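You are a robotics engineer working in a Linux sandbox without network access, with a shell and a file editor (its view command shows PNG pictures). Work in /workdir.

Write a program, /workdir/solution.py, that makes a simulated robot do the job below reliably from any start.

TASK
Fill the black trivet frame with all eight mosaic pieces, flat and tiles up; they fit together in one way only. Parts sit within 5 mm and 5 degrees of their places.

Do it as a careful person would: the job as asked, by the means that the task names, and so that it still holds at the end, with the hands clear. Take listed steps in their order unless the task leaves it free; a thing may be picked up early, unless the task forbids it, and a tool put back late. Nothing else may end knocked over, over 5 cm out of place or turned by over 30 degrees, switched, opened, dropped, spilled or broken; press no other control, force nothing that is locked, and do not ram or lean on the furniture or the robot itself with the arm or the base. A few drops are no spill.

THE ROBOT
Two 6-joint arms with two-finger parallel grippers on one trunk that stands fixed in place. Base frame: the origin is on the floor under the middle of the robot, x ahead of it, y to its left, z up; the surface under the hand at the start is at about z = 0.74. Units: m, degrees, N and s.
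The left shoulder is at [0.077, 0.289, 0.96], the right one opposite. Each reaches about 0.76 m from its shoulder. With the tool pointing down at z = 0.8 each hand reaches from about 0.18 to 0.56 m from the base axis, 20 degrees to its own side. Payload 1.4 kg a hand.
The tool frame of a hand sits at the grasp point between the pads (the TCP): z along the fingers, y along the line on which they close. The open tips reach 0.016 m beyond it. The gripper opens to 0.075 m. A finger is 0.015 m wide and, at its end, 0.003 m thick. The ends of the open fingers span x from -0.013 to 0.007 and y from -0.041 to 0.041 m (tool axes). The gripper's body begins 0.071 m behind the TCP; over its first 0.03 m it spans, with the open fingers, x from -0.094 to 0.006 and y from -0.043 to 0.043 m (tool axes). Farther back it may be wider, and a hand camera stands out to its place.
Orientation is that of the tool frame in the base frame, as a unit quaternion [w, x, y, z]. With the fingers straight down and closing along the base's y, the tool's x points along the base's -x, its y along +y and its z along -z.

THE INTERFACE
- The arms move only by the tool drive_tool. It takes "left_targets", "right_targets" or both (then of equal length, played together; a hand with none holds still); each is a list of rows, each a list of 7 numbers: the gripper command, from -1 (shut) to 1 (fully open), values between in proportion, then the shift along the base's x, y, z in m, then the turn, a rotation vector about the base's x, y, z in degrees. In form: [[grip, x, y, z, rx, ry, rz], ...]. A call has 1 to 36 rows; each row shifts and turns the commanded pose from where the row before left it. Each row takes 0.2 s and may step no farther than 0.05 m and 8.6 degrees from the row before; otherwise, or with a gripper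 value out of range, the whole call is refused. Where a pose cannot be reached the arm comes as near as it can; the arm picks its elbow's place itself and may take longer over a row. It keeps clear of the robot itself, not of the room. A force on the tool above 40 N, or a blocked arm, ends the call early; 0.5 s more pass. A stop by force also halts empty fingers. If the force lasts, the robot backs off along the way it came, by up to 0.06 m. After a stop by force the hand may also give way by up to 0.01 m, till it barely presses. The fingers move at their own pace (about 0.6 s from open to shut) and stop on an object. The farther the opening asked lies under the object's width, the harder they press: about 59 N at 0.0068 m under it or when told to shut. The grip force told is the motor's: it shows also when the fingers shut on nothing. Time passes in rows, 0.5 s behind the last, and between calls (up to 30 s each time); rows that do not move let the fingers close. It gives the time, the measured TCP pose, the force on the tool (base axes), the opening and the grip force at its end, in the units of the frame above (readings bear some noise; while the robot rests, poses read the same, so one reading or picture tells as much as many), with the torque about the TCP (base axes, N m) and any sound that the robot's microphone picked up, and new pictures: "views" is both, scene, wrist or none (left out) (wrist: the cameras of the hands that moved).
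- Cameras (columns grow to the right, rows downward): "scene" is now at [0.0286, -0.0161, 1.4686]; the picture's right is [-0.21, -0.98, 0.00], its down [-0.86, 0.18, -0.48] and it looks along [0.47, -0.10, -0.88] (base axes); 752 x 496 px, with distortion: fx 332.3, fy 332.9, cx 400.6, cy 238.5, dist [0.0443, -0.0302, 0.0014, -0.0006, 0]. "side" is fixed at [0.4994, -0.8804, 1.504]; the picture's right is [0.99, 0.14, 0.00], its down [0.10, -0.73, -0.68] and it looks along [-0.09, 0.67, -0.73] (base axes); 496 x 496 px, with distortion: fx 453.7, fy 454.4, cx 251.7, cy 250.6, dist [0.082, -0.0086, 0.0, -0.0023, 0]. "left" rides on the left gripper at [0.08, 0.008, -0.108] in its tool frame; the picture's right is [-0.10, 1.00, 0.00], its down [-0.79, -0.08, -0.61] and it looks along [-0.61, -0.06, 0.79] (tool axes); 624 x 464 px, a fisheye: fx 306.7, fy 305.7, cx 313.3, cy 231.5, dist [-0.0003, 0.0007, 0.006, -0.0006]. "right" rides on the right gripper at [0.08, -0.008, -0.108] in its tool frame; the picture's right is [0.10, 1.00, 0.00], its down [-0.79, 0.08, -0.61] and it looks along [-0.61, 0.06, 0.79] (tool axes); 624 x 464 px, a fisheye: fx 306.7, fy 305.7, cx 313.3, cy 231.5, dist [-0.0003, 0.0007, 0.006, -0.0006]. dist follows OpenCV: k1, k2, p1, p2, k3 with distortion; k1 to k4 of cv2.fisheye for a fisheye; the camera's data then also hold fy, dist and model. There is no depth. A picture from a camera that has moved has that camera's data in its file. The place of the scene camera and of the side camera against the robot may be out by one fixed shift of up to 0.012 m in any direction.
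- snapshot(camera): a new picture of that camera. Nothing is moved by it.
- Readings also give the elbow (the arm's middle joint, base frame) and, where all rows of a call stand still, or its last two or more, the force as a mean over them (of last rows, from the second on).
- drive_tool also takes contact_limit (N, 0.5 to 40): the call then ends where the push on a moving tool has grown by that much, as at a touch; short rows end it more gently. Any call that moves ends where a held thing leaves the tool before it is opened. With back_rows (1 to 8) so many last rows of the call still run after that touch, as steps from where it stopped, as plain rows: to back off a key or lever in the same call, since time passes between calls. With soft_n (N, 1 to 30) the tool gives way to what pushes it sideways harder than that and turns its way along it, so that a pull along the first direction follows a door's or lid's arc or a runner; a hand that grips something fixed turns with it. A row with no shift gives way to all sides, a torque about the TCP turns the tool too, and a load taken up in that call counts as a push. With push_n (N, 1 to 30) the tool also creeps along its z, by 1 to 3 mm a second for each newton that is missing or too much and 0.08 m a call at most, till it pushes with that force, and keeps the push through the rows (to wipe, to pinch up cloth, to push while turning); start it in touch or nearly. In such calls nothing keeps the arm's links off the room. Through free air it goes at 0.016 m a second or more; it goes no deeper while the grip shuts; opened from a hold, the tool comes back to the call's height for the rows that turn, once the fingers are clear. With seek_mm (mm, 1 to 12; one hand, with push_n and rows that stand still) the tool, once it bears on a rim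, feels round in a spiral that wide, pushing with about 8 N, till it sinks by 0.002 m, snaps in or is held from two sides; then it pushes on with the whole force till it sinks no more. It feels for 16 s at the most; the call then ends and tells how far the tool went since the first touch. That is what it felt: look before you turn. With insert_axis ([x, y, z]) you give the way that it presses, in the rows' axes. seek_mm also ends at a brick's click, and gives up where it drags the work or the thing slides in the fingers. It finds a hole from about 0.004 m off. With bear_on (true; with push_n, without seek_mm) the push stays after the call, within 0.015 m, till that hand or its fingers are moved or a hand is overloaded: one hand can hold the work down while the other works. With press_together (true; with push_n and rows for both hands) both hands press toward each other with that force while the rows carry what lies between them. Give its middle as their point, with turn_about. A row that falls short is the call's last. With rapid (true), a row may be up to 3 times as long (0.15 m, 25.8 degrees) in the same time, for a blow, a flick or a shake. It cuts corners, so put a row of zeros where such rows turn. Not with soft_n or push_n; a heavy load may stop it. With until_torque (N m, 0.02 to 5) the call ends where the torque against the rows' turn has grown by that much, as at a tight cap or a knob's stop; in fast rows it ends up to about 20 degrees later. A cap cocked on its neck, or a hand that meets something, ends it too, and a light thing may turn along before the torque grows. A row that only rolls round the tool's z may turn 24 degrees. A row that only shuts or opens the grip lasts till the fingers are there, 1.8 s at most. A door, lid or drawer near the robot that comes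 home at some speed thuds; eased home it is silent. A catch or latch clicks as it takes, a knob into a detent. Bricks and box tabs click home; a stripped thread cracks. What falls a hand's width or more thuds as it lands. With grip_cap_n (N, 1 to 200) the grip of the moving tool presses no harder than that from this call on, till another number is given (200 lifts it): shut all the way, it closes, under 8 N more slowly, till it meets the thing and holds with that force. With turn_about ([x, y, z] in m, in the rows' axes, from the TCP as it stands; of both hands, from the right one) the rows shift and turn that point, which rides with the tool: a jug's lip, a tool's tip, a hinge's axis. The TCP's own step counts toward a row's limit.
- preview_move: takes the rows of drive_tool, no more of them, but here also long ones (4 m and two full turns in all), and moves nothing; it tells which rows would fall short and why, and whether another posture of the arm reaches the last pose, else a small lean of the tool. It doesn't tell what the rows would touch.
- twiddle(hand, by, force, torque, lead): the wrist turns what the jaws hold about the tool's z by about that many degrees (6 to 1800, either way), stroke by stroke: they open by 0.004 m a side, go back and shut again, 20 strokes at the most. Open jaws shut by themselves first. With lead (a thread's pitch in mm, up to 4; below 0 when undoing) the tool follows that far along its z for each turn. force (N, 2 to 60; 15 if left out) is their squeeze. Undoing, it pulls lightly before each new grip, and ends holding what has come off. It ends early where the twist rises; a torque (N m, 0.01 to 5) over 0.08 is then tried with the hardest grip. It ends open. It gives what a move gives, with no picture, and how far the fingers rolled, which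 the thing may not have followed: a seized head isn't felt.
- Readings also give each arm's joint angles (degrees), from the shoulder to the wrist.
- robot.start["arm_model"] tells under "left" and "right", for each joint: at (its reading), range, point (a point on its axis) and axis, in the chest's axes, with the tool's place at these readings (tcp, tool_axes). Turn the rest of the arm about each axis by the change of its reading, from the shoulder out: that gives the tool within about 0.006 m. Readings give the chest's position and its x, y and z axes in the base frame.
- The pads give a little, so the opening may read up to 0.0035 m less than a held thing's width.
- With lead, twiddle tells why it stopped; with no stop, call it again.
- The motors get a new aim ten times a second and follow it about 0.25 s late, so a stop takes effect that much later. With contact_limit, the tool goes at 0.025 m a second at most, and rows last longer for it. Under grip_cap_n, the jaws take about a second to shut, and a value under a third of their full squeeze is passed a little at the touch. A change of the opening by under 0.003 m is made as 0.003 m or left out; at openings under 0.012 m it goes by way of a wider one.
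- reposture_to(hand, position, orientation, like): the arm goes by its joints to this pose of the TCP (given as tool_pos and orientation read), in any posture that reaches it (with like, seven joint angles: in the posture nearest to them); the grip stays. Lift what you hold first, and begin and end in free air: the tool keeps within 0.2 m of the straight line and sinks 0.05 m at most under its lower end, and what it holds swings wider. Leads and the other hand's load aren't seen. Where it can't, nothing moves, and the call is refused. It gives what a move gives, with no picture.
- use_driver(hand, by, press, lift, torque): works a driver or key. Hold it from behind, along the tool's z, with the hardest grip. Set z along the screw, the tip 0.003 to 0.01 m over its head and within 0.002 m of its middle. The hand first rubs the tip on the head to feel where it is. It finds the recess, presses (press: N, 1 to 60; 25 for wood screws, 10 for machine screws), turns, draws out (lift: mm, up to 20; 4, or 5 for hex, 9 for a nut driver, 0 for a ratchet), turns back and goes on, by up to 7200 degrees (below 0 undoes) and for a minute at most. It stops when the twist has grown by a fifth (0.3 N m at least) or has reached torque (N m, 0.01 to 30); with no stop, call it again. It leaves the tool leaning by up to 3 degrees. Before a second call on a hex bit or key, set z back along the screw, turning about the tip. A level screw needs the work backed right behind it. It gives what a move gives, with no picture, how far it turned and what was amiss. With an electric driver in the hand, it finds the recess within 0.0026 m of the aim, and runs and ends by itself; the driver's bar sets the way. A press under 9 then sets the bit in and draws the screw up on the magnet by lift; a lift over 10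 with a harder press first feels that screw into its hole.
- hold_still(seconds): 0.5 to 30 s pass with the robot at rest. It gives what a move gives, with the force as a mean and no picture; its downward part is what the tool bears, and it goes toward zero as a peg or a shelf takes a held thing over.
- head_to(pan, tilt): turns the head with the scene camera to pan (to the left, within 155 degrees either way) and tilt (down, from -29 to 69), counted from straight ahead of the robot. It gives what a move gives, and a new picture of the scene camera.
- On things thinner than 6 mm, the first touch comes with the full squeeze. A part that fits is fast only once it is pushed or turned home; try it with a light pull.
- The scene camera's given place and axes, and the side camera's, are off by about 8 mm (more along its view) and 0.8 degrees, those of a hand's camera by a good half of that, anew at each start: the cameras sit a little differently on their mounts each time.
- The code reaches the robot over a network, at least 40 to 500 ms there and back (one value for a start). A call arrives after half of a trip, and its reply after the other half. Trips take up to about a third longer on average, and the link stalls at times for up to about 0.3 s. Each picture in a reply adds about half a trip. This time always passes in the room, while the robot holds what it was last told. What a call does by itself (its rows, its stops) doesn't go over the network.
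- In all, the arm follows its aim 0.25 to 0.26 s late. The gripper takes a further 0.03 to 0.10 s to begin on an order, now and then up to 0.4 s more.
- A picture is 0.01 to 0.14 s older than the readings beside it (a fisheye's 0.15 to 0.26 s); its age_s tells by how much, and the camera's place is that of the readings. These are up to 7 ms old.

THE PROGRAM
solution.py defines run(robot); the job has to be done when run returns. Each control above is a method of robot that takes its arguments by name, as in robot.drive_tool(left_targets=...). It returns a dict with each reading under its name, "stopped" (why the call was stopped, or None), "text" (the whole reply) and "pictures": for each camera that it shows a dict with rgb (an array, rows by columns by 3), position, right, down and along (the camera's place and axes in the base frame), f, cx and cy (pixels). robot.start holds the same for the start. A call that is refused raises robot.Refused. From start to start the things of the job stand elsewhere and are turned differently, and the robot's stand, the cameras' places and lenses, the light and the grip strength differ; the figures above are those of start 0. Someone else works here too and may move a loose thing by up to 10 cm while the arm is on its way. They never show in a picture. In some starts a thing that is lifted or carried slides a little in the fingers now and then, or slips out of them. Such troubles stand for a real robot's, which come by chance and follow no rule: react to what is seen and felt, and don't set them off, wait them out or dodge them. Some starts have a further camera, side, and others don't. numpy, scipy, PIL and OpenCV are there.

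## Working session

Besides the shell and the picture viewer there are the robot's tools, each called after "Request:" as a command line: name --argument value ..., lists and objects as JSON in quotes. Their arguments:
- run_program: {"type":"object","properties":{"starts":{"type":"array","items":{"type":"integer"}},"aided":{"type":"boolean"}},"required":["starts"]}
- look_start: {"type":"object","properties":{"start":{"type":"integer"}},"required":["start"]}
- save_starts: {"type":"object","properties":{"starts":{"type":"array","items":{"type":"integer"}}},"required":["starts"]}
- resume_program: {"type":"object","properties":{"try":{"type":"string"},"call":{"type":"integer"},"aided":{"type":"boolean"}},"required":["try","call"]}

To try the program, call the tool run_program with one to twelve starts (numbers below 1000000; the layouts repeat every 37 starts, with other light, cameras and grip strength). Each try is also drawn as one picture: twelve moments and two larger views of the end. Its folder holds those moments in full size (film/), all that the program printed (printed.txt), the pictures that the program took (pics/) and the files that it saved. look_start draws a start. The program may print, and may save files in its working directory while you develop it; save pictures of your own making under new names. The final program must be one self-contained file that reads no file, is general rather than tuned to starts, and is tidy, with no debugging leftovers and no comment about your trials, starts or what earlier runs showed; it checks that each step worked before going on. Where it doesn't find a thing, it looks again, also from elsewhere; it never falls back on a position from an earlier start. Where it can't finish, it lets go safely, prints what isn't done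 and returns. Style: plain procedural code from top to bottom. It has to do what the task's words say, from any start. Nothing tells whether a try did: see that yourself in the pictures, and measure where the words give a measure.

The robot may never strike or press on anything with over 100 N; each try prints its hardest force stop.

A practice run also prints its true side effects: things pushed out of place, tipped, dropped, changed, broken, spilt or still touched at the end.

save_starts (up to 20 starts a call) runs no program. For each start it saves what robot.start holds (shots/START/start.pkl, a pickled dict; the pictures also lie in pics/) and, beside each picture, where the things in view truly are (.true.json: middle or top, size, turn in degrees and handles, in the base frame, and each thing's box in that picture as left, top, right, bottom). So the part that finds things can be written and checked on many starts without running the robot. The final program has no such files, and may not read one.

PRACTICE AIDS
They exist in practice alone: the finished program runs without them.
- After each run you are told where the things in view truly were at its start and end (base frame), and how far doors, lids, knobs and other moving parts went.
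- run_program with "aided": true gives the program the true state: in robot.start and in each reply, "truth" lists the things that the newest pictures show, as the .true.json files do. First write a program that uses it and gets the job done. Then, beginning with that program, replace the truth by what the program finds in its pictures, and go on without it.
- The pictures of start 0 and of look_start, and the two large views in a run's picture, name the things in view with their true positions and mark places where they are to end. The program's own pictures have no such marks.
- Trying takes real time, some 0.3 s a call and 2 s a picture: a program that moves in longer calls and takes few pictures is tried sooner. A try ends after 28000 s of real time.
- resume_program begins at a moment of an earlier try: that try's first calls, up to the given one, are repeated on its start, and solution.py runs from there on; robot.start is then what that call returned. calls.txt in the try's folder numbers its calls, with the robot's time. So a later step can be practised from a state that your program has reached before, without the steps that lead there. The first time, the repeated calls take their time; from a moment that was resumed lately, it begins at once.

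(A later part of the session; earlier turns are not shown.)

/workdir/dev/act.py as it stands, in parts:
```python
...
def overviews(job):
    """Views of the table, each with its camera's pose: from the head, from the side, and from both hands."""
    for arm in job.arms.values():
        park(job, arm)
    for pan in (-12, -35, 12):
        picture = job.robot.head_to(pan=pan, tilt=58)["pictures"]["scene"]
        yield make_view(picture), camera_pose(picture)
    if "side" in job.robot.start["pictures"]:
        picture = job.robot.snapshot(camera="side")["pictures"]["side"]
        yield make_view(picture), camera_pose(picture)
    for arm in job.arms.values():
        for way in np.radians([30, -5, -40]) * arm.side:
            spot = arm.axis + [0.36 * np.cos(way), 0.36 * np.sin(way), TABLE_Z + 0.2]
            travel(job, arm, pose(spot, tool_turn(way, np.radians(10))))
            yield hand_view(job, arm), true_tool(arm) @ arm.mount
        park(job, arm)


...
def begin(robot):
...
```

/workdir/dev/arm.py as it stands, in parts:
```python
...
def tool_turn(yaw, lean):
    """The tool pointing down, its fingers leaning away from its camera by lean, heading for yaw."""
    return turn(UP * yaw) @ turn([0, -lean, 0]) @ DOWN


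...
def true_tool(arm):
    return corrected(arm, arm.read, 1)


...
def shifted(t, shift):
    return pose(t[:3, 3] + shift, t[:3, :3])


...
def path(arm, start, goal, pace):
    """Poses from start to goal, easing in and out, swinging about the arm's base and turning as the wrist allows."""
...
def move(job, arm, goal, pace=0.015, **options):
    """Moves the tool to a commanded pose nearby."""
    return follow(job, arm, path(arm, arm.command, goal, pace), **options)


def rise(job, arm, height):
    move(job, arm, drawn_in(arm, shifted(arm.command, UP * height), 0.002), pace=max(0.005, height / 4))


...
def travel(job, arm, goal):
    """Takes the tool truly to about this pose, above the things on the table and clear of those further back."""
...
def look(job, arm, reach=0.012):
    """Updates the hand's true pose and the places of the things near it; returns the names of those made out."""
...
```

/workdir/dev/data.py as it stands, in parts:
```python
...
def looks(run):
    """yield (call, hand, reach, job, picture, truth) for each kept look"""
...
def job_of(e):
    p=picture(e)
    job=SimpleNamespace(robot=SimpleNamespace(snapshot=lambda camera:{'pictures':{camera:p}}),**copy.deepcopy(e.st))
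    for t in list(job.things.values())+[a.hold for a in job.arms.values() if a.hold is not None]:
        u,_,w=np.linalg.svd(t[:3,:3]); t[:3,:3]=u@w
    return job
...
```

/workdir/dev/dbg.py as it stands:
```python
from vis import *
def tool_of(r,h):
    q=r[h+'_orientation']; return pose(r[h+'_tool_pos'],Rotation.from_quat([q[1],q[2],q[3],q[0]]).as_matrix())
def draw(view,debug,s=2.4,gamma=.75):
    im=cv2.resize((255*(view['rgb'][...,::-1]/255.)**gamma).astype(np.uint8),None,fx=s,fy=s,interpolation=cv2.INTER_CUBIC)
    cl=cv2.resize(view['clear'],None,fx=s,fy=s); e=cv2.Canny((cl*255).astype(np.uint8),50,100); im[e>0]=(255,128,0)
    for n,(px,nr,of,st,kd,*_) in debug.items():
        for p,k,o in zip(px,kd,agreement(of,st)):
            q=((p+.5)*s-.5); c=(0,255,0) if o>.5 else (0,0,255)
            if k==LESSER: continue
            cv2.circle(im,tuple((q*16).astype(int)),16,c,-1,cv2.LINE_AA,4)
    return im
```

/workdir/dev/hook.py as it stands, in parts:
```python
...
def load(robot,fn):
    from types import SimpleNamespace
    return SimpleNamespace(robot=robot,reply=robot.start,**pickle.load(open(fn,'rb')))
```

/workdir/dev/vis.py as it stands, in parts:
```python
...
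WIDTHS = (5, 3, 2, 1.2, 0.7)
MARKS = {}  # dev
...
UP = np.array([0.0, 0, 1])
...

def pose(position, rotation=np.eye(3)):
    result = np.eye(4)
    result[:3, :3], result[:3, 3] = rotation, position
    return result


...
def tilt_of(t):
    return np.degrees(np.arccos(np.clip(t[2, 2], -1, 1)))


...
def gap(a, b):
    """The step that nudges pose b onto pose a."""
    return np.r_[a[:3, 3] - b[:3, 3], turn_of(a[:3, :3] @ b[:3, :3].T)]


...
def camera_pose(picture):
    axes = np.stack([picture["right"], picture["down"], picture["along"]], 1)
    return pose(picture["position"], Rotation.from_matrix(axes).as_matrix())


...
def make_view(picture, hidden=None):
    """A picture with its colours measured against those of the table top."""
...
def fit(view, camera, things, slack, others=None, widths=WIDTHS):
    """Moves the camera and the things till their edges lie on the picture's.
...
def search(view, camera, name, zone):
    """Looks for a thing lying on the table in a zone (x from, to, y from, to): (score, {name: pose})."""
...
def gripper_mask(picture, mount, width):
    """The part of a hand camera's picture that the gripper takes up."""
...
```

```bash
cd /workdir/dev; cat > t16.py <<'E'
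from act import *
from data import *
from dbg import draw
import sys,arm as A
np.set_printoptions(precision=1,suppress=True,linewidth=200)
ims=[]
for e in looks('018_start36'):
    if e.n not in(18,27,28): continue
    job=job_of(e); a=job.arms[e.hand]; look(job,a); n='orange'
    cam=a.read@a.mount; best=None
    c=shifted(true_tool(a)@a.mount,-UP*(.02 if e.n>20 else 0)); x,y=job.things[n][:2,3]; s,f=search(a.view,c,n,(x-.16,x+.16,y-.16,y+.16))
    for k in range(3):
        MARKS.clear()
        c,f,q=fit(a.view,c,f,{'camera':FIXED+[0,0,.02,.1,.1,0],n:ON_TABLE},widths=(9,9)*(k==0)+WIDTHS)
        print(e.n,q,c[:3,3]*100,gap(c,cam)*UNITS,f[n][:3,3]*100,tilt_of(f[n]),np.linalg.det(c[:3,:3]))
    ims.append(draw(a.view,MARKS,s=1.2))
cv2.imwrite('/tmp/m.png',np.hstack(ims[:2]))
E
python t16.py
```

```text
18 {'orange': (60, 0.9843203946637611)} [ 56.6 -71.4  87.8] [  5.1  -7.7 -13.4   3.1   2.5   2. ] [ 65.3 -67.9  74. ] 1.4787793334710982e-06 1.0000000000000007
18 {'orange': (60, 0.984092687536031)} [ 56.6 -71.4  87.8] [  5.1  -7.7 -13.4   3.1   2.5   2. ] [ 65.3 -67.9  74. ] 8.537736462515939e-07 1.0000000000000004
18 {'orange': (60, 0.9847933347026507)} [ 56.6 -71.4  87.8] [  5.1  -7.7 -13.4   3.1   2.5   2. ] [ 65.3 -67.9  74. ] 0.0 1.0000000000000009
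27 {'orange': (59, 0.9773438093857576)} [ 58.2 -68.5  83.6] [  3.8  -3.6 -33.9   4.3   5.4   0.5] [ 65.9 -67.8  74. ] 3.818191820832846e-06 1.0000000000000004
27 {'orange': (59, 0.9580057898673129)} [ 58.2 -68.5  83.6] [  3.8  -3.6 -33.9   4.3   5.4   0.5] [ 65.9 -67.8  74. ] 3.818191820832846e-06 1.0000000000000007
27 {'orange': (59, 0.9768907924072218)} [ 58.2 -68.5  83.6] [  3.8  -3.6 -33.9   4.3   5.4   0.5] [ 65.9 -67.8  74. ] 3.91248236030638e-06 0.9999999999999996
28 {'orange': (60, 0.9646595870869027)} [ 58.2 -68.5  84.1] [  3.8  -3.6 -28.2   4.2   5.4   0.5] [ 65.8 -67.8  74. ] 3.7215130446689415e-06 1.0000000000000004
28 {'orange': (60, 0.9647786175625191)} [ 58.2 -68.5  84.1] [  3.8  -3.6 -28.2   4.2   5.4   0.5] [ 65.8 -67.8  74. ] 3.818191820832846e-06 0.9999999999999999
28 {'orange': (60, 0.9654786408361461)} [ 58.2 -68.5  84.1] [  3.8  -3.6 -28.2   4.2   5.4   0.5] [ 65.8 -67.8  74. ] 3.7215130446689415e-06 0.9999999999999994
```

View /tmp/m.png

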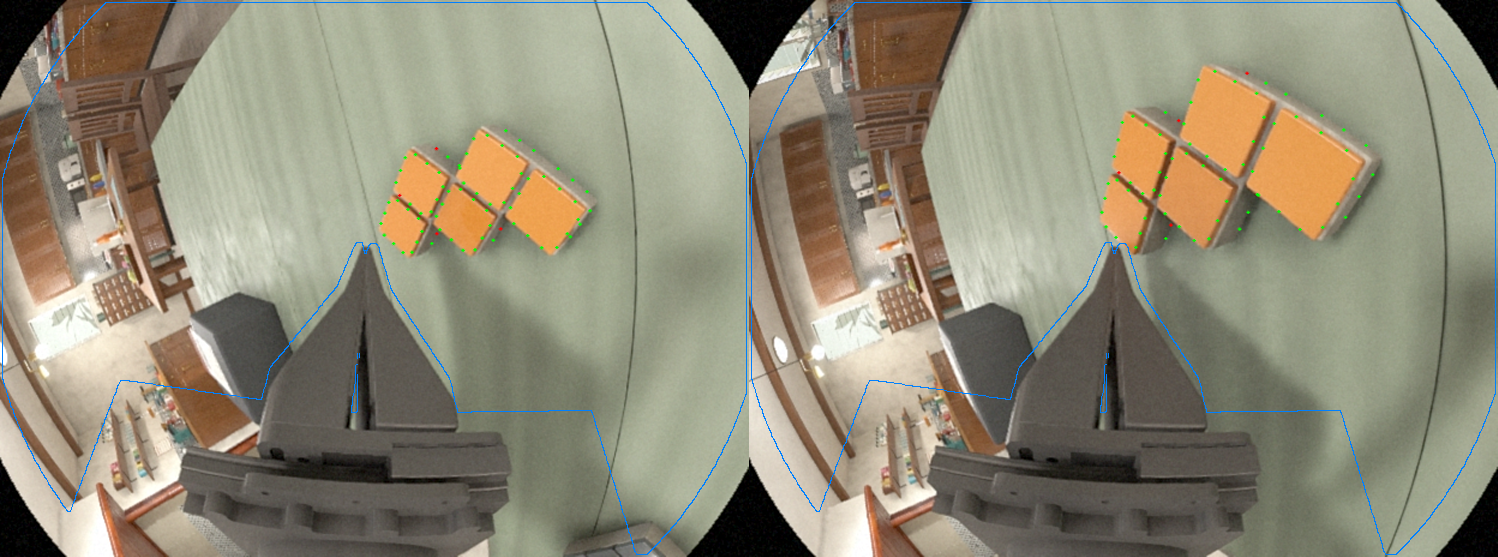

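```bash
cd /workdir; sed -n 20,28p runs/018_start36/calls.txt; cat > solution.py <<'E'
import sys; sys.path.insert(0,'/workdir/dev')
import hook, traceback, act, data
from act import *
def run(robot):
    sys.stdout=open("out.txt","w",buffering=1)
    e=[e for e in data.looks('018_start36') if e.n==27][0]; job=data.job_of(e); a=job.arms['right']; n='orange'
    import pickle
    log=pickle.load(open('/workdir/runs/018_start36/log.pkl','rb'))[0]
    r=robot.drive_tool(**log[25][1]); print(r['clock'],r['right_tool_pos'])
    P=[robot.snapshot(camera='right') for k in range(8)]
    r=robot.hold_still(seconds=1); print(r['clock'],r['right_tool_pos'])
    P+=[robot.snapshot(camera='right')]
    for R in P:
        p=R['pictures']['right']; v=make_view(p,gripper_mask(p,a.mount,0)); best=None
        for dz in (0,-.012,-.025):
            c=shifted(true_tool(a)@a.mount,UP*dz); x,y=job.things[n][:2,3]; s,f=search(v,c,n,(x-.16,x+.16,y-.16,y+.16))
            c2,f2,q=fit(v,c,f,{'camera':FIXED+[0,0,.02,.1,.1,0],n:ON_TABLE},widths=(9,9)+WIDTHS)
            if best is None or q[n][1]>best[0]: best=(q[n][1],c2)
        print(R['text'][:60].replace('\n',' '),p['position'],'%.2f'%best[0],(gap(best[1],camera_pose(p))*UNITS).round(1))
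E
```

```text
20 49.2 s drive_tool
21 49.4 s snapshot
22 57.9 s drive_tool
23 58.0 s snapshot
24 58.4 s snapshot
25 67.1 s drive_tool
26 75.0 s drive_tool
27 75.1 s snapshot
28 75.4 s snapshot
```

Request:
resume_program --try "runs/018_start36" --call 25 --aided true

```text
start 36: the program ran to its end; ended at 79 s after 11 calls; force stops 0; side effects: none; picture: runs/021_start36/film.png
truly, at the start (base frame, m): trivet frame middle [0.542, -0.248, 0.747], turned 78.0 degrees; mosaic piece middle [0.456, -0.506, 0.748], turned -159.0 degrees; mosaic piece middle [0.595, 0.0, 0.748], turned 21.0 degrees; mosaic piece middle [0.437, -0.665, 0.748], turned -97.0 degrees; mosaic piece middle [0.373, -0.313, 0.748], turned 159.0 degrees; mosaic piece middle [0.557, -0.452, 0.748], turned -39.0 degrees; mosaic piece middle [0.556, 0.117, 0.748], turned 27.0 degrees; mosaic piece middle [0.668, -0.62, 0.748], turned -96.0 degrees; mosaic piece middle [0.434, 0.035, 0.748], turned 54.0 degrees
truly, at the end (base frame, m): trivet frame middle [0.542, -0.248, 0.747], turned 78.0 degrees; mosaic piece middle [0.456, -0.506, 0.748], turned -159.0 degrees; mosaic piece middle [0.595, 0.0, 0.748], turned 21.0 degrees; mosaic piece middle [0.437, -0.665, 0.748], turned -97.0 degrees; mosaic piece middle [0.373, -0.313, 0.748], turned 159.0 degrees; mosaic piece middle [0.557, -0.452, 0.748], turned -39.0 degrees; mosaic piece middle [0.556, 0.117, 0.748], turned 27.0 degrees; mosaic piece middle [0.654, -0.67, 0.748], turned -132.0 degrees; mosaic piece middle [0.434, 0.035, 0.748], turned 54.0 degrees; label feeder middle [0.969, -0.53, 0.777], turned 90.0 degrees; leaflet middle [0.771, -0.24, 0.873], turned 90.0 degrees; coffee gift box middle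 [1.11, -0.505, 0.775], turned 94.0 degrees
truly, parts that move: gift carton left wall turns from 90 (shut) to 0 (open) degrees: 2 at the start, 2 to 2 on the way, 2 at the end
```

```bash
cd /workdir; cat runs/021_start36/out.txt | cut -c1-200; tail -11 runs/021_start36/calls.txt
```

```text
75.0 [0.6973, -0.6549, 0.8096]
78.3 [0.696, -0.6534, 0.8055]
taken [ 0.6 -0.7  0.9] 0.96 [  2.   -7.7 -35.2   3.7   4.7   0.4]
taken [ 0.6 -0.7  0.9] 0.98 [  2.3  -8.  -32.1   3.8   4.9   0.4]
taken [ 0.6 -0.7  0.9] 0.96 [  2.4  -8.  -24.6   3.1   3.9   0.4]
taken [ 0.6 -0.7  0.9] 0.95 [  1.7  -7.7 -20.6   2.9   3.3   0.4]
taken [ 0.6 -0.7  0.9] 0.95 [  1.7  -8.3 -14.4   2.4   2.2   0.4]
taken [ 0.6 -0.7  0.9] 0.93 [  1.6  -8.2 -15.5   2.6   2.5   0.3]
taken [ 0.6 -0.7  0.9] 0.95 [  1.6  -8.2 -15.6   2.5   2.6   0.3]
taken [ 0.6 -0.7  0.9] 0.97 [  1.6  -8.2 -15.5   2.6   2.6   0.3]
taken [ 0.6 -0.7  0.9] 0.97 [  1.6  -8.2 -15.6   2.6   2.6   0.3]
26 75.0 s drive_tool
27 75.1 s snapshot
28 75.3 s snapshot
29 75.6 s snapshot
30 75.8 s snapshot
31 76.0 s snapshot
32 76.2 s snapshot
33 76.4 s snapshot
34 76.6 s snapshot
35 78.3 s hold_still
36 78.4 s snapshot
```

```bash
cd /workdir; cat > solution.py <<'E'
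import sys; sys.path.insert(0,'/workdir/dev')
import hook, traceback, act, data
from act import *
def run(robot):
    sys.stdout=open("out.txt","w",buffering=1)
    job=begin(robot); a=job.arms['right']
    def flows(tag):
        P=[cv2.cvtColor(robot.snapshot(camera='right')['pictures']['right']['rgb'],cv2.COLOR_RGB2GRAY) for k in range(5)]
        p=cv2.goodFeaturesToTrack(P[-1][:230],60,.02,8); out=[]
        for B in P[:-1]:
            q,st,_=cv2.calcOpticalFlowPyrLK(P[-1],B,p,None); out.append(np.median(np.linalg.norm((q-p)[st>0],axis=1)))
        print(tag,np.round(out,2).tolist(),job.reply['right_ft_force'])
    def at(r,way,h,lean,roll=0): return pose(a.axis+[r*np.cos(way),r*np.sin(way),TABLE_Z+h],tool_turn(way+roll,np.radians(lean)))
    travel(job,a,at(.45,0,.09,15)); flows('travel .45')
    move(job,a,shifted(a.command,[0,0,-.011]),pace=.005); flows('lower 11')
    move(job,a,shifted(a.command,[.004,.003,0]),pace=.008); flows('shift 5')
    move(job,a,shifted(a.command,[.03,0,0]),pace=.008); flows('shift 30')
    travel(job,a,at(.62,.05,.09,35)); flows('travel .62')
    move(job,a,shifted(a.command,[-.008,0,0]),pace=.008); flows('in 8')
    move(job,a,shifted(a.command,[.008,0,0]),pace=.008); flows('out 8')
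    move(job,a,shifted(a.command,[0,0,-.011]),pace=.005); flows('lower 11')
    rise(job,a,.045); flows('rise')
E
```

```text
(no output)
```

Request:
run_program --starts '[36]' --aided true

```text
start 36: the program ran to its end; ended at 28 s after 56 calls; force stops 0; side effects: none; picture: runs/022_start36/film.png
truly, at the start (base frame, m): trivet frame middle [0.542, -0.248, 0.747], turned 78.0 degrees; mosaic piece middle [0.456, -0.506, 0.748], turned -159.0 degrees; mosaic piece middle [0.595, 0.0, 0.748], turned 21.0 degrees; mosaic piece middle [0.437, -0.665, 0.748], turned -97.0 degrees; mosaic piece middle [0.373, -0.313, 0.748], turned 159.0 degrees; mosaic piece middle [0.557, -0.452, 0.748], turned -39.0 degrees; mosaic piece middle [0.556, 0.117, 0.748], turned 27.0 degrees; mosaic piece middle [0.668, -0.62, 0.748], turned -96.0 degrees; mosaic piece middle [0.434, 0.035, 0.748], turned 54.0 degrees
truly, at the end (base frame, m): trivet frame middle [0.542, -0.248, 0.747], turned 78.0 degrees; mosaic piece middle [0.456, -0.506, 0.748], turned -159.0 degrees; mosaic piece middle [0.595, 0.0, 0.748], turned 21.0 degrees; mosaic piece middle [0.437, -0.665, 0.748], turned -97.0 degrees; mosaic piece middle [0.373, -0.313, 0.748], turned 159.0 degrees; mosaic piece middle [0.557, -0.452, 0.748], turned -39.0 degrees; mosaic piece middle [0.556, 0.117, 0.748], turned 27.0 degrees; mosaic piece middle [0.668, -0.62, 0.748], turned -96.0 degrees; mosaic piece middle [0.434, 0.035, 0.748], turned 54.0 degrees; leaflet middle [0.772, -0.24, 0.873], turned 90.0 degrees; gift carton back top flap middle [0.991, -0.165, 0.751], turned to 0.0 degrees (shut 90.0, open 0.0); label feeder middle [0.969, -0.53, 0.777], turned 90.0 degrees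; gift carton left wall middle [1.08, -0.35, 0.748], turned to 2.0 degrees (shut 90.0, open 0.0); gift carton back wall middle [1.08, -0.165, 0.751], turned to 178.0 degrees (shut 90.0, open 0.0)
truly, parts that move: gift carton back top flap turns from 90 (shut) to 0 (open) degrees: 0 at the start, 0 to 0 on the way, 0 at the end; gift carton left wall turns from 90 (shut) to 0 (open) degrees: 2 at the start, 2 to 2 on the way, 2 at the end; gift carton back wall turns from 90 (shut) to 0 (open) degrees: 178 at the start, 178 to 178 on the way, 178 at the end
```

```bash
cd /workdir; cat runs/022_start36/out.txt | cut -c1-200
```

```text
travel .45 [1.100000023841858, 1.3899999856948853, 0.8100000023841858, 0.7799999713897705] [-5.2, 0.9, 0.3]
lower 11 [0.5, 0.05999999865889549, 0.7200000286102295, 0.75] [-3.5, 0.5, 0.9]
shift 5 [0.11999999731779099, 0.09000000357627869, 0.3400000035762787, 0.5] [-5.2, -0.8, 0.0]
shift 30 [0.07000000029802322, 0.4099999964237213, 0.09000000357627869, 0.75] [-5.7, -0.5, 0.2]
travel .62 [14.760000228881836, 6.239999771118164, 0.2800000011920929, 0.3199999928474426] [-12.6, -1.6, -0.4]
in 8 [0.8700000047683716, 0.20999999344348907, 0.23000000417232513, 0.8600000143051147] [13.2, 0.0, -0.7]
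out 8 [0.699999988079071, 0.3100000023841858, 0.3400000035762787, 0.5699999928474426] [-10.8, -0.9, -0.1]
lower 11 [0.25999999046325684, 0.33000001311302185, 0.4300000071525574, 0.10000000149011612] [-6.0, -1.1, 2.9]
rise [0.27000001072883606, 0.3100000023841858, 0.8100000023841858, 0.3400000035762787] [-9.8, -1.3, -1.3]
```

```bash
cd /workdir; wc -l dev/*.py; ls runs | tail -5
```

```text
   375 dev/act.py
   361 dev/arm.py
    80 dev/cal.py
    26 dev/cam.py
    42 dev/col.py
    50 dev/data.py
    12 dev/dbg.py
    37 dev/ev.py
    30 dev/ex.py
    21 dev/grip.py
    67 dev/he.py
    39 dev/hook.py
    13 dev/mont.py
    18 dev/orders.py
   258 dev/plan.py
    25 dev/t10.py
    11 dev/t11.py
    29 dev/t12.py
    12 dev/t13.py
    19 dev/t14.py
     8 dev/t15.py
    17 dev/t16.py
    10 dev/t17.py
    18 dev/t9.py
    18 dev/tr.py
   418 dev/vis.py
  2014 total
018_start36
019_start28
020_start28
021_start36
022_start36
```

```bash
cd /workdir/dev; cat vis.py
```

```text
import cv2
import numpy as np
from scipy.spatial.transform import Rotation

# ---------------------------------------------------------------- the mosaic

TILING = ["red    red    red    grey   grey   grey",
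          "red    yellow yellow grey   teal   grey",
          "red    yellow orange orange teal   teal",
          "blue   orange orange teal   teal   green",
          "blue   orange white  green  green  green",
          "blue   blue   white  white  white  green"]
TINT = {"red": (0.89, -0.11), "yellow": (0.17, -0.96), "orange": (0.49, -0.73), "blue": (-0.49, 0.45),
        "teal": (-0.94, 0.03), "green": (-0.42, -0.55), "grey": (-0.07, 0.05), "white": (0.0, 0.0)}
TABLE_TINT = np.array([-0.08, -0.11])
PIECES = list(TINT)
TABLE_Z = 0.74
PITCH, TILE_HALF, PIECE_HALF, PIECE_H, BASE_H = 0.026, 0.0114, 0.0125, 0.016, 0.013
FOOT_HALF, FOOT_H = 0.0122, 0.0012
FRAME_HALF, POCKET_HALF, LIP_HALF, FRAME_H, FLOOR_H = 0.0865, 0.0785, 0.0791, 0.0153, 0.008
TILE_TOP, OUTLINE, BRINK, INNER, FOOT, LESSER, DARK = range(7)
WIDTHS = (5, 3, 2, 1.2, 0.7)
MARKS = {}  # dev
AXES = np.array([[1.0, 0, 0], [0, 1, 0], [-1, 0, 0], [0, -1, 0]])
UP = np.array([0.0, 0, 1])

SOLVED = {n: np.array([[(2.5 - r) * PITCH, (2.5 - c) * PITCH, 0.0] for r, row in enumerate(TILING)
                       for c, word in enumerate(row.split()) if word == n]) for n in PIECES}
HOME = {n: (c.min(0) + c.max(0)) / 2 for n, c in SOLVED.items()}
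CELLS = {n: SOLVED[n] - HOME[n] for n in PIECES}


# ---------------------------------------------------------------- poses

def turn(vector):
    return Rotation.from_rotvec(vector).as_matrix()


def turn_of(rotation):
    return Rotation.from_matrix(rotation).as_rotvec()


def pose(position, rotation=np.eye(3)):
    result = np.eye(4)
    result[:3, :3], result[:3, 3] = rotation, position
    return result


def flat(position, yaw):
    return pose(position, turn(UP * yaw))


def yaw_of(t):
    return np.arctan2(t[1, 0] - t[0, 1], t[0, 0] + t[1, 1])


def tilt_of(t):
    return np.degrees(np.arccos(np.clip(t[2, 2], -1, 1)))


def wrap(angle):
    return (angle + np.pi) % (2 * np.pi) - np.pi


def inverse(t):
    return np.linalg.inv(t)


def apply(t, points):
    return points @ t[:3, :3].T + t[:3, 3]


def nudged(t, step):
    """The pose shifted by step[:3] and turned about its own origin by step[3:]."""
    return pose(t[:3, 3] + step[:3], turn(step[3:]) @ t[:3, :3])


def gap(a, b):
    """The step that nudges pose b onto pose a."""
    return np.r_[a[:3, 3] - b[:3, 3], turn_of(a[:3, :3] @ b[:3, :3].T)]


def ramp(x, low, high):
    return np.clip((x - low) / (high - low), 0, 1)


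# ---------------------------------------------------------------- pictures

def camera_pose(picture):
    axes = np.stack([picture["right"], picture["down"], picture["along"]], 1)
    return pose(picture["position"], Rotation.from_matrix(axes).as_matrix())


def project(view, points):
    """Pixels of points given in the camera's frame."""
    x, y, z = points[..., 0], points[..., 1], points[..., 2]
    k = view["dist"]
    if view["model"] == "fisheye":
        r = np.hypot(x, y) + 1e-12
        a = np.arctan2(r, z)
        a2 = a * a
        scale = a * (1 + a2 * (k[0] + a2 * (k[1] + a2 * (k[2] + a2 * k[3])))) / r
        u, v = x * scale, y * scale
    else:
        z = np.maximum(z, 1e-3)
        x, y = x / z, y / z
        r2 = np.minimum(x * x + y * y, 2.5)
        scale = 1 + r2 * (k[0] + r2 * (k[1] + r2 * k[4]))
        u = x * scale + 2 * k[2] * x * y + k[3] * (r2 + 2 * x * x)
        v = y * scale + k[2] * (r2 + 2 * y * y) + 2 * k[3] * x * y
    return np.stack([view["f"] * u + view["cx"], view["fy"] * v + view["cy"]], -1)


def sample(image, pixels, outside=0.0):
    """The image's values at these pixels, interpolated."""
    count = pixels[..., 0].size
    grid = np.zeros((count // 1024 + 1, 1024, 2), np.float32)
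    grid.reshape(-1, 2)[:count] = pixels.reshape(-1, 2)
    values = cv2.remap(image, grid, None, cv2.INTER_LINEAR, borderValue=outside)
    return values.reshape(-1, *image.shape[2:])[:count].reshape(pixels.shape[:-1] + image.shape[2:])


def make_view(picture, hidden=None):
    """A picture with its colours measured against those of the table top."""
    view = dict(picture)
    smooth = cv2.GaussianBlur(picture["rgb"].astype(np.float32), (0, 0), 0.7)
    logs = np.log(cv2.GaussianBlur(smooth, (0, 0), 0.8) + 8)
    tint = np.stack([logs[..., 0] - logs[..., 1], logs[..., 2] - logs[..., 1]], -1)
    light = logs.mean(-1)
    rows, columns = np.indices(light.shape)
    clear = np.ones(light.shape, np.uint8)
    if picture["model"] == "fisheye":
        clear[np.hypot(columns - picture["cx"], rows - picture["cy"]) > 325] = 0
    if hidden is not None:
        clear[hidden > 0] = 0
    clear = cv2.erode(clear, np.ones((5, 5)), borderValue=0).astype(np.float32)
    green = -tint.sum(-1)
    table = (clear > 0) & (green > 0.1) & (green < 0.45) & (np.abs(tint[..., 0] + 0.06) < 0.2) & (light > 3.8)
    base = np.median(tint[table], 0) if table.any() else TABLE_TINT
    tint = tint - base + TABLE_TINT
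    table = ramp(np.linalg.norm(tint - TABLE_TINT, axis=-1), 0.11, 0.05).astype(np.float32) * clear
    level = np.median(light[table > 0.5]) if table.max() > 0.5 else np.median(light)
    weight = cv2.blur(table, (61, 61))
    local = (cv2.blur(table * (light - level), (61, 61))) / (weight + 0.03)
    view.update(smooth=smooth, tint=tint.astype(np.float32), light=light - level - local, table=table, clear=clear)
    return view


def likeness(view, name):
    """How well each pixel suits the colour of this thing, from 0 to 1."""
    tint, light = view["tint"], view["light"]
    strength = np.linalg.norm(tint, axis=-1)
    if name == "frame":
        result = ramp(strength, 0.16, 0.1) * (1 - view["table"])
        if view["model"] != "fisheye":
            result *= ramp(light, -0.15, -0.45)
    elif name == "white":
        result = ramp(strength, 0.11, 0.06) * ramp(light, 0.05, 0.3)
    elif name == "grey":
        result = ramp(np.linalg.norm(tint - TINT[name], axis=-1), 0.085, 0.04) * ramp(light, -0.75, -0.45)
    else:
        aim = np.array(TINT[name]) / np.linalg.norm(TINT[name])
        least = 0.2 if name == "green" else 0.13
        result = ramp(tint @ aim / (strength + 1e-6), 0.95, 0.985) * ramp(strength, least, least + 0.12)
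    return (result * view["clear"]).astype(np.float32)


# ---------------------------------------------------------------- finding things

def probes(name, eye):
    """Points in a thing's own frame that should show its colour, and points around it that should not."""
    if name == "frame":
        rim = [(FRAME_HALF * a + spot * b, a) for a, b in zip(AXES, np.roll(AXES, 1, 0))
               for spot in np.linspace(-0.08, 0.08, 12)]
        return (np.array([p - 0.004 * a + FRAME_H * UP for p, a in rim]),
                np.array([p + 0.005 * a + FRAME_H * UP * (eye @ a < FRAME_HALF) for p, a in rim]))
    cells = CELLS[name]
    corners = 0.006 * (AXES + np.roll(AXES, 1, 0))
    inside = (cells[:, None] + corners).reshape(-1, 3)
    outside = np.array([c + far * a + aside * b for c in cells for a, b in zip(AXES, np.roll(AXES, 1, 0))
                        for far, aside in ((0.0185, 0), (0.024, -0.007), (0.024, 0.007))
                        if not has_cell(name, c + PITCH * a)])
    return inside + PIECE_H * UP, outside + PIECE_H * UP


def match(view, camera, things, pivot, reach, yaws, step):
    """Shifts and turns a group of things in the plane of the pose pivot till their colours fit: (score, things)."""
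    line = np.arange(-round(reach / step), round(reach / step) + 1) * step
    shifts = np.stack([*np.meshgrid(line, line), np.zeros((len(line), len(line)))], -1).reshape(-1, 1, 3)
    scores, weights = np.zeros((2, len(yaws), len(shifts)))
    for name, place in things.items():
        like = likeness(view, name)
        around = view["table"] if name == "frame" else view["clear"] - like
        inside, outside = probes(name, apply(inverse(place), camera[:3, 3]))
        points, n = apply(inverse(pivot) @ place, np.r_[inside, outside]), len(inside)
        for k, yaw in enumerate(yaws):
            pixels = project(view, apply(inverse(camera) @ pivot, shifts + points @ turn(UP * yaw).T))
            seen = sample(view["clear"], pixels)
            own = sample(like, pixels[:, :n]).sum(1)
            other = (sample(around, pixels[:, n:]).sum(1) + 0.5) / (seen[:, n:].sum(1) + 1)
            scores[k] += own * other
            weights[k] += seen[:, :n].sum(1) + 0.1 * n
    scores = scores / weights - 0.02 * (np.linalg.norm(shifts[:, 0], axis=1) / max(reach, 0.02)) ** 2
    k, i = np.unravel_index(scores.argmax(), scores.shape)
    moved = pivot @ flat(shifts[i, 0], yaws[k]) @ inverse(pivot)
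    return scores[k, i], {n: moved @ t for n, t in things.items()}


def has_cell(name, point):
    return np.linalg.norm(CELLS[name] - point, axis=1).min() < 0.001


def piece_edges(name):
    """Points on the level edges of a piece's tiles and base: (points, directions, outward normals, kinds)."""
    edges = []
    for cell in CELLS[name]:
        for outward, along in zip(AXES, np.roll(AXES, 1, 0)):
            lines = [(TILE_HALF, PIECE_H, TILE_TOP), (TILE_HALF, BASE_H, LESSER)]
            if not has_cell(name, cell + PITCH * outward):
                lines += [(PIECE_HALF, BASE_H, LESSER), (FOOT_HALF, FOOT_H, FOOT)]
            edges += [(cell + half * outward + spot * along + height * UP, along, outward, kind)
                      for half, height, kind in lines for spot in (-0.007, 0, 0.007)]
    return tuple(np.array(column) for column in zip(*edges))


def frame_edges(eye):
    """The same for those top edges of the frame's walls that stand out as seen from eye."""
    edges = []
    for outward, along in zip(AXES, np.roll(AXES, 1, 0)):
        beyond = eye @ outward - FRAME_HALF
        lines = [(FRAME_HALF, 1, OUTLINE)] if beyond < 0 else [(FRAME_HALF, 1, BRINK)] if beyond > 0.08 * eye[2] else []
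        if beyond < -0.3 * eye[2]:
            lines.append((LIP_HALF, -1, INNER))
        edges += [(half * outward + spot * along + FRAME_H * UP, along, sign * outward, kind)
                  for half, sign, kind in lines for spot in np.linspace(-1, 1, 24) * (half - 0.005)]
    return tuple(np.array(column) for column in zip(*edges))


def boxes_of(name, as_seen=False):
    """A thing as boxes in its own frame: (middles, half sizes); as_seen leaves out what its rounded edges lack."""
    if name == "frame":
        wall = (FRAME_HALF - (LIP_HALF if as_seen else POCKET_HALF)) / 2
        across = np.abs(AXES) * wall + np.abs(np.roll(AXES, 1, 0)) * FRAME_HALF
        return AXES * (FRAME_HALF - wall) + UP * FRAME_H / 2, across + UP * FRAME_H / 2
    sizes = [(FOOT_HALF, BASE_H), (TILE_HALF, PIECE_H)] if as_seen else [(PIECE_HALF, PIECE_H)]
    boxes = [(cell + UP * height / 2, [half, half, height / 2]) for half, height in sizes for cell in CELLS[name]]
    return tuple(np.array(column) for column in zip(*boxes))


def covered(points, eye, things):
    """Which of the points these things hide from the eye."""
    result = np.zeros(len(points), bool)
    for name, place in things.items():
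        middles, halves = boxes_of(name, as_seen=True)
        start = apply(inverse(place), points)[:, None]
        ray = apply(inverse(place), eye) - start + 1e-12
        low, high = (middles - halves - start) / ray, (middles + halves - start) / ray
        enter, leave = np.minimum(low, high).max(-1), np.maximum(low, high).min(-1)
        result |= ((enter < leave) & (leave > 0) & (enter < 1)).any(1)
    return result


def edges_across(view, pixels, normals, span, kinds):
    """The picture's edges along each normal within span pixels: their offsets and their strengths from 0 to 1."""
    steps = np.arange(-np.ceil(span) - 2, np.ceil(span) + 2.1, 0.5)
    sideways = normals[:, ::-1] * [1, -1] * np.where(np.isin(kinds, (OUTLINE, BRINK, INNER)), 1.8, 0.9)[:, None]
    line = pixels[:, None] + normals[:, None] * steps[:, None]
    colours = sum(sample(view["smooth"], line + s * sideways[:, None]) for s in range(-3, 4)) / 7
    change = colours[:, 4:-2] - colours[:, 2:-4]
    slope = np.linalg.norm(change, axis=-1)
    slope[kinds == DARK] = np.maximum(0.5 * change[kinds == DARK].sum(-1), 0)
    walls = np.isin(kinds, (BRINK, INNER))
    slope[walls] = np.maximum(-0.6 * change[walls].sum(-1), 0)
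    left, middle, right = slope[:, :-2], slope[:, 1:-1], slope[:, 2:]
    light = np.log(colours.mean(-1) + 3)
    offsets = (steps[4:-4] + 0.25 * np.clip((left - right) / np.minimum(left - 2 * middle + right, -1e-6), -1, 1)
               - 0.3 * (light[:, 2:-6] - light[:, 6:-2]))
    strengths = (middle >= left) * (middle > right) * (middle > 2.5) * middle ** 2 / (middle ** 2 + 7 ** 2)
    green = np.log(colours + 8) @ np.float32([-0.5, 1, -0.5])
    strengths[kinds == OUTLINE] *= ramp(green[:, 8:] - green[:, :-8], 0.025, 0.06)[kinds == OUTLINE]
    return offsets, strengths


def linearise(view, camera, points, tangents, outward):
    """Pixels of edge points, the edges' normals in the picture, and pixels along these per metre that a point moves."""
    local = apply(inverse(camera), points)
    pixels = project(view, local)
    jacobian = (project(view, local[:, None] + 1e-5 * camera[:3, :3]) - pixels[:, None]) / 1e-5
    normals = np.einsum("ni,nij->nj", tangents, jacobian)[:, ::-1] * [1, -1]
    normals /= np.linalg.norm(normals, axis=1, keepdims=True)
    gain = np.einsum("nij,nj->ni", jacobian, normals)
    sign = np.sign((gain * outward).sum(1))[:, None]
    return pixels, normals * sign, gain * sign


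def edge_step(rows, offsets, strengths, stiffness, pull, widths):
    """The step that brings the model's edges onto the nearest in the picture, held by springs to the pull."""
    step = np.zeros(len(pull))
    for width in widths:
        weights = strengths * np.exp(-0.5 * ((offsets - (rows @ step)[:, None]) / width) ** 2)
        total = weights.sum(1) + 1e-9
        trust = total / (total + 0.2) / max(width, 1.0) ** 2
        step = np.linalg.solve(rows.T * trust @ rows + np.diag(stiffness),
                               rows.T @ (trust * (weights * offsets).sum(1) / total) + stiffness * pull)
    return step


def agreement(offsets, strengths):
    """For each edge point, how closely a clear edge of the picture lies on it, from 0 to 1."""
    return (ramp(strengths, 0.1, 0.4) * ramp(np.abs(offsets), 1.2, 0.6)).max(1)


def fit(view, camera, things, slack, others=None, widths=WIDTHS):
    """Moves the camera and the things till their edges lie on the picture's.

    slack gives, for each of them, how far it may be off (shifts and turns in base axes). Returns the camera,
    the things, and for each thing the number of main edge points in view and the share of them that fit."""
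    names = list(things)
    poses = [camera] + [things[n] for n in names]
    priors = list(poses)
    stiffness = 1 / np.concatenate([slack["camera"]] + [slack[n] for n in names]) ** 2
    quality = {n: (0, 0.0) for n in names}
    for width in (*widths, widths[-1]):
        eye = poses[0][:3, 3]
        placed = {**(others or {}), **dict(zip(names, poses[1:]))}
        parts = []
        for i, name in enumerate(names, 1):
            place = poses[i]
            points, tangents, outward, kinds = (frame_edges(apply(inverse(place), eye)) if name == "frame"
                                                else PIECE_EDGES[name])
            points, tangents, outward = apply(place, points), tangents @ place[:3, :3].T, outward @ place[:3, :3].T
            pixels, normals, gain = linearise(view, poses[0], points, tangents, outward)
            good = (sample(view["clear"], pixels) > 0.99) & ((gain * outward).sum(1) > 200)
            near = {n: t for n, t in placed.items() if np.linalg.norm((t - place)[:3, 3]) < 0.16}
            good[good] = ~covered((points + 0.0002 * (outward + place[:3, 2]))[good], eye, near)
            near.pop(name)
            good[good] = ~covered((points + 0.002 * outward * (kinds == OUTLINE)[:, None])[good], eye, near)
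            main = kinds[good] <= BRINK
            if not main.any():
                continue
            offsets, strengths = edges_across(view, pixels[good], normals[good], 2.5 * width + 1, kinds[good])
            quality[name] = (int(main.sum()), float(agreement(offsets, strengths)[main].mean()))
            MARKS[name] = (pixels[good], normals[good], offsets, strengths, kinds[good])  # dev
            rows = np.zeros((good.sum(), 6 * len(poses)))
            rows[:, :6] = -np.c_[gain, np.cross(points - eye, gain)][good]
            rows[:, 6 * i:6 * i + 6] = np.c_[gain, np.cross(points - place[:3, 3], gain)][good]
            weights = np.where((kinds[good] == LESSER) & (width < 1.5), 0.3, 1)
            parts.append((rows, offsets, strengths * weights[:, None]))
        if not parts:
            break
        pull = np.concatenate([gap(a, b) for a, b in zip(priors, poses)])
        step = edge_step(*map(np.concatenate, zip(*parts)), stiffness, pull, [width] * 5)
        poses = [nudged(t, s) for t, s in zip(poses, step.reshape(-1, 6))]
    return poses[0], dict(zip(names, poses[1:])), quality


PIECE_EDGES = {n: piece_edges(n) for n in PIECES}


def search(view, camera, name, zone):
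    """Looks for a thing lying on the table in a zone (x from, to, y from, to): (score, {name: pose})."""
    xs, ys = np.arange(zone[0], zone[1], 0.004), np.arange(zone[2], zone[3], 0.004)
    grid = np.stack([*np.meshgrid(xs, ys, indexing="ij"), np.full((len(xs), len(ys)), TABLE_Z + PIECE_H)], -1)
    like = sample(likeness(view, name), project(view, apply(inverse(camera), grid)))
    size = 12 if name == "frame" else 5
    blob = cv2.GaussianBlur(like, (0, 0), size) - 1.5 * cv2.GaussianBlur(like, (0, 0), 2.2 * size)
    tops = np.argwhere((blob >= cv2.dilate(blob, np.ones((11, 11)))) & (blob > 0.01))
    found = [(0.0, {})]
    for i, j in sorted(tops, key=lambda t: -blob[t[0], t[1]])[:5]:
        yaws = np.radians(np.arange(-45, 45, 5) if name == "frame" else np.arange(0, 360, 10))
        place = pose([xs[i], ys[j], TABLE_Z])
        place = match(view, camera, {name: place}, place, 0.024, yaws, 0.004)[1][name]
        found.append(match(view, camera, {name: place}, place, 0.004, np.radians(np.arange(-6, 7, 2)), 0.001))
    return max(found, key=lambda f: f[0])


# ---------------------------------------------------------------- the hand's own outline

FINGER_TIP = np.array([0.0056, 0.0026, 0.0161])
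FINGER_OUTSIDE = np.array([[0.0056, 0.0033, 0.0152], [0.0056, 0.0081, -0.0114], [0.0056, 0.0234, -0.0476],
                           [0.0056, 0.0242, -0.0645]])
FINGER_INSIDE = np.array([[-0.0086, 0.0004, 0.0132], [-0.0236, 0.0008, -0.0039], [-0.0531, 0.0027, -0.0369]])
PALM = np.array([[0.0056, -0.065, -0.06], [0.0056, 0, -0.06], [0.0056, 0.065, -0.06], [0.0056, 0.07, -0.16],
                 [0.0056, -0.07, -0.16]])


def gripper_mask(picture, mount, width):
    """The part of a hand camera's picture that the gripper takes up."""
    mask = np.zeros(picture["rgb"].shape[:2], np.uint8)
    finger = np.r_[[[-0.07, 0.002, -0.058]], FINGER_INSIDE[::-1], [[-0.003, 0, 0.015], FINGER_TIP], FINGER_OUTSIDE]
    for outline in [PALM] + [(finger + [0, width / 2, 0]) * [1, side, 1] for side in (-1, 1)]:
        cv2.fillPoly(mask, [np.round(project(picture, apply(inverse(mount), outline))).astype(np.int32)], 1)
    return mask


def fit_mount(picture, mount, width):
    """The hand camera's true pose in the tool frame, from the open fingers' outline, and the share of it that fits."""
    view = make_view(picture)
    parts = [(FINGER_TIP, [0, 1, 0], [0, 0, 1])] * 3
    for line, normal in ((FINGER_OUTSIDE, [0, 1, 0]), (FINGER_INSIDE, [0, -1, 0])):
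        for a, b in zip(line[:-1], line[1:]):
            parts += [(a + t * (b - a), b - a, normal) for t in np.arange(0.1, 0.95, 0.004 / np.linalg.norm(b - a))]
    points, tangents, outward = np.array(parts, float).transpose(1, 0, 2)
    points, tangents, outward = (np.r_[v, v * [1, -1, 1]] for v in (points + [0, width / 2, 0], tangents, outward))
    line = np.arange(-0.0144, 0.0145, 0.0012)
    shifts = np.stack(np.meshgrid(line, line, line), -1).reshape(-1, 1, 3)
    normals = linearise(view, mount, points, tangents, outward)[1]
    pixels = project(view, apply(inverse(mount), points - shifts))
    contrast = np.linalg.norm(sample(view["smooth"], pixels + 2 * normals)
                              - sample(view["smooth"], pixels - 2 * normals), axis=-1)
    found = nudged(mount, np.r_[shifts[np.minimum(contrast, 50).mean(1).argmax(), 0], 0, 0, 0])
    stiffness = 1 / np.array([0.01] * 3 + [0.006] * 3) ** 2
    for width in (2.0, 1.2, 0.7, 0.7):
        pixels, normals, gain = linearise(view, found, points, tangents, outward)
        offsets, strengths = edges_across(view, pixels, normals, 2.5 * width + 1, np.full(len(points), DARK))
        rows = -np.c_[gain, np.cross(points - found[:3, 3], gain)]
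        found = nudged(found, edge_step(rows, offsets, strengths, stiffness, gap(mount, found), [width] * 5))
    return found, agreement(offsets, strengths).mean()
```

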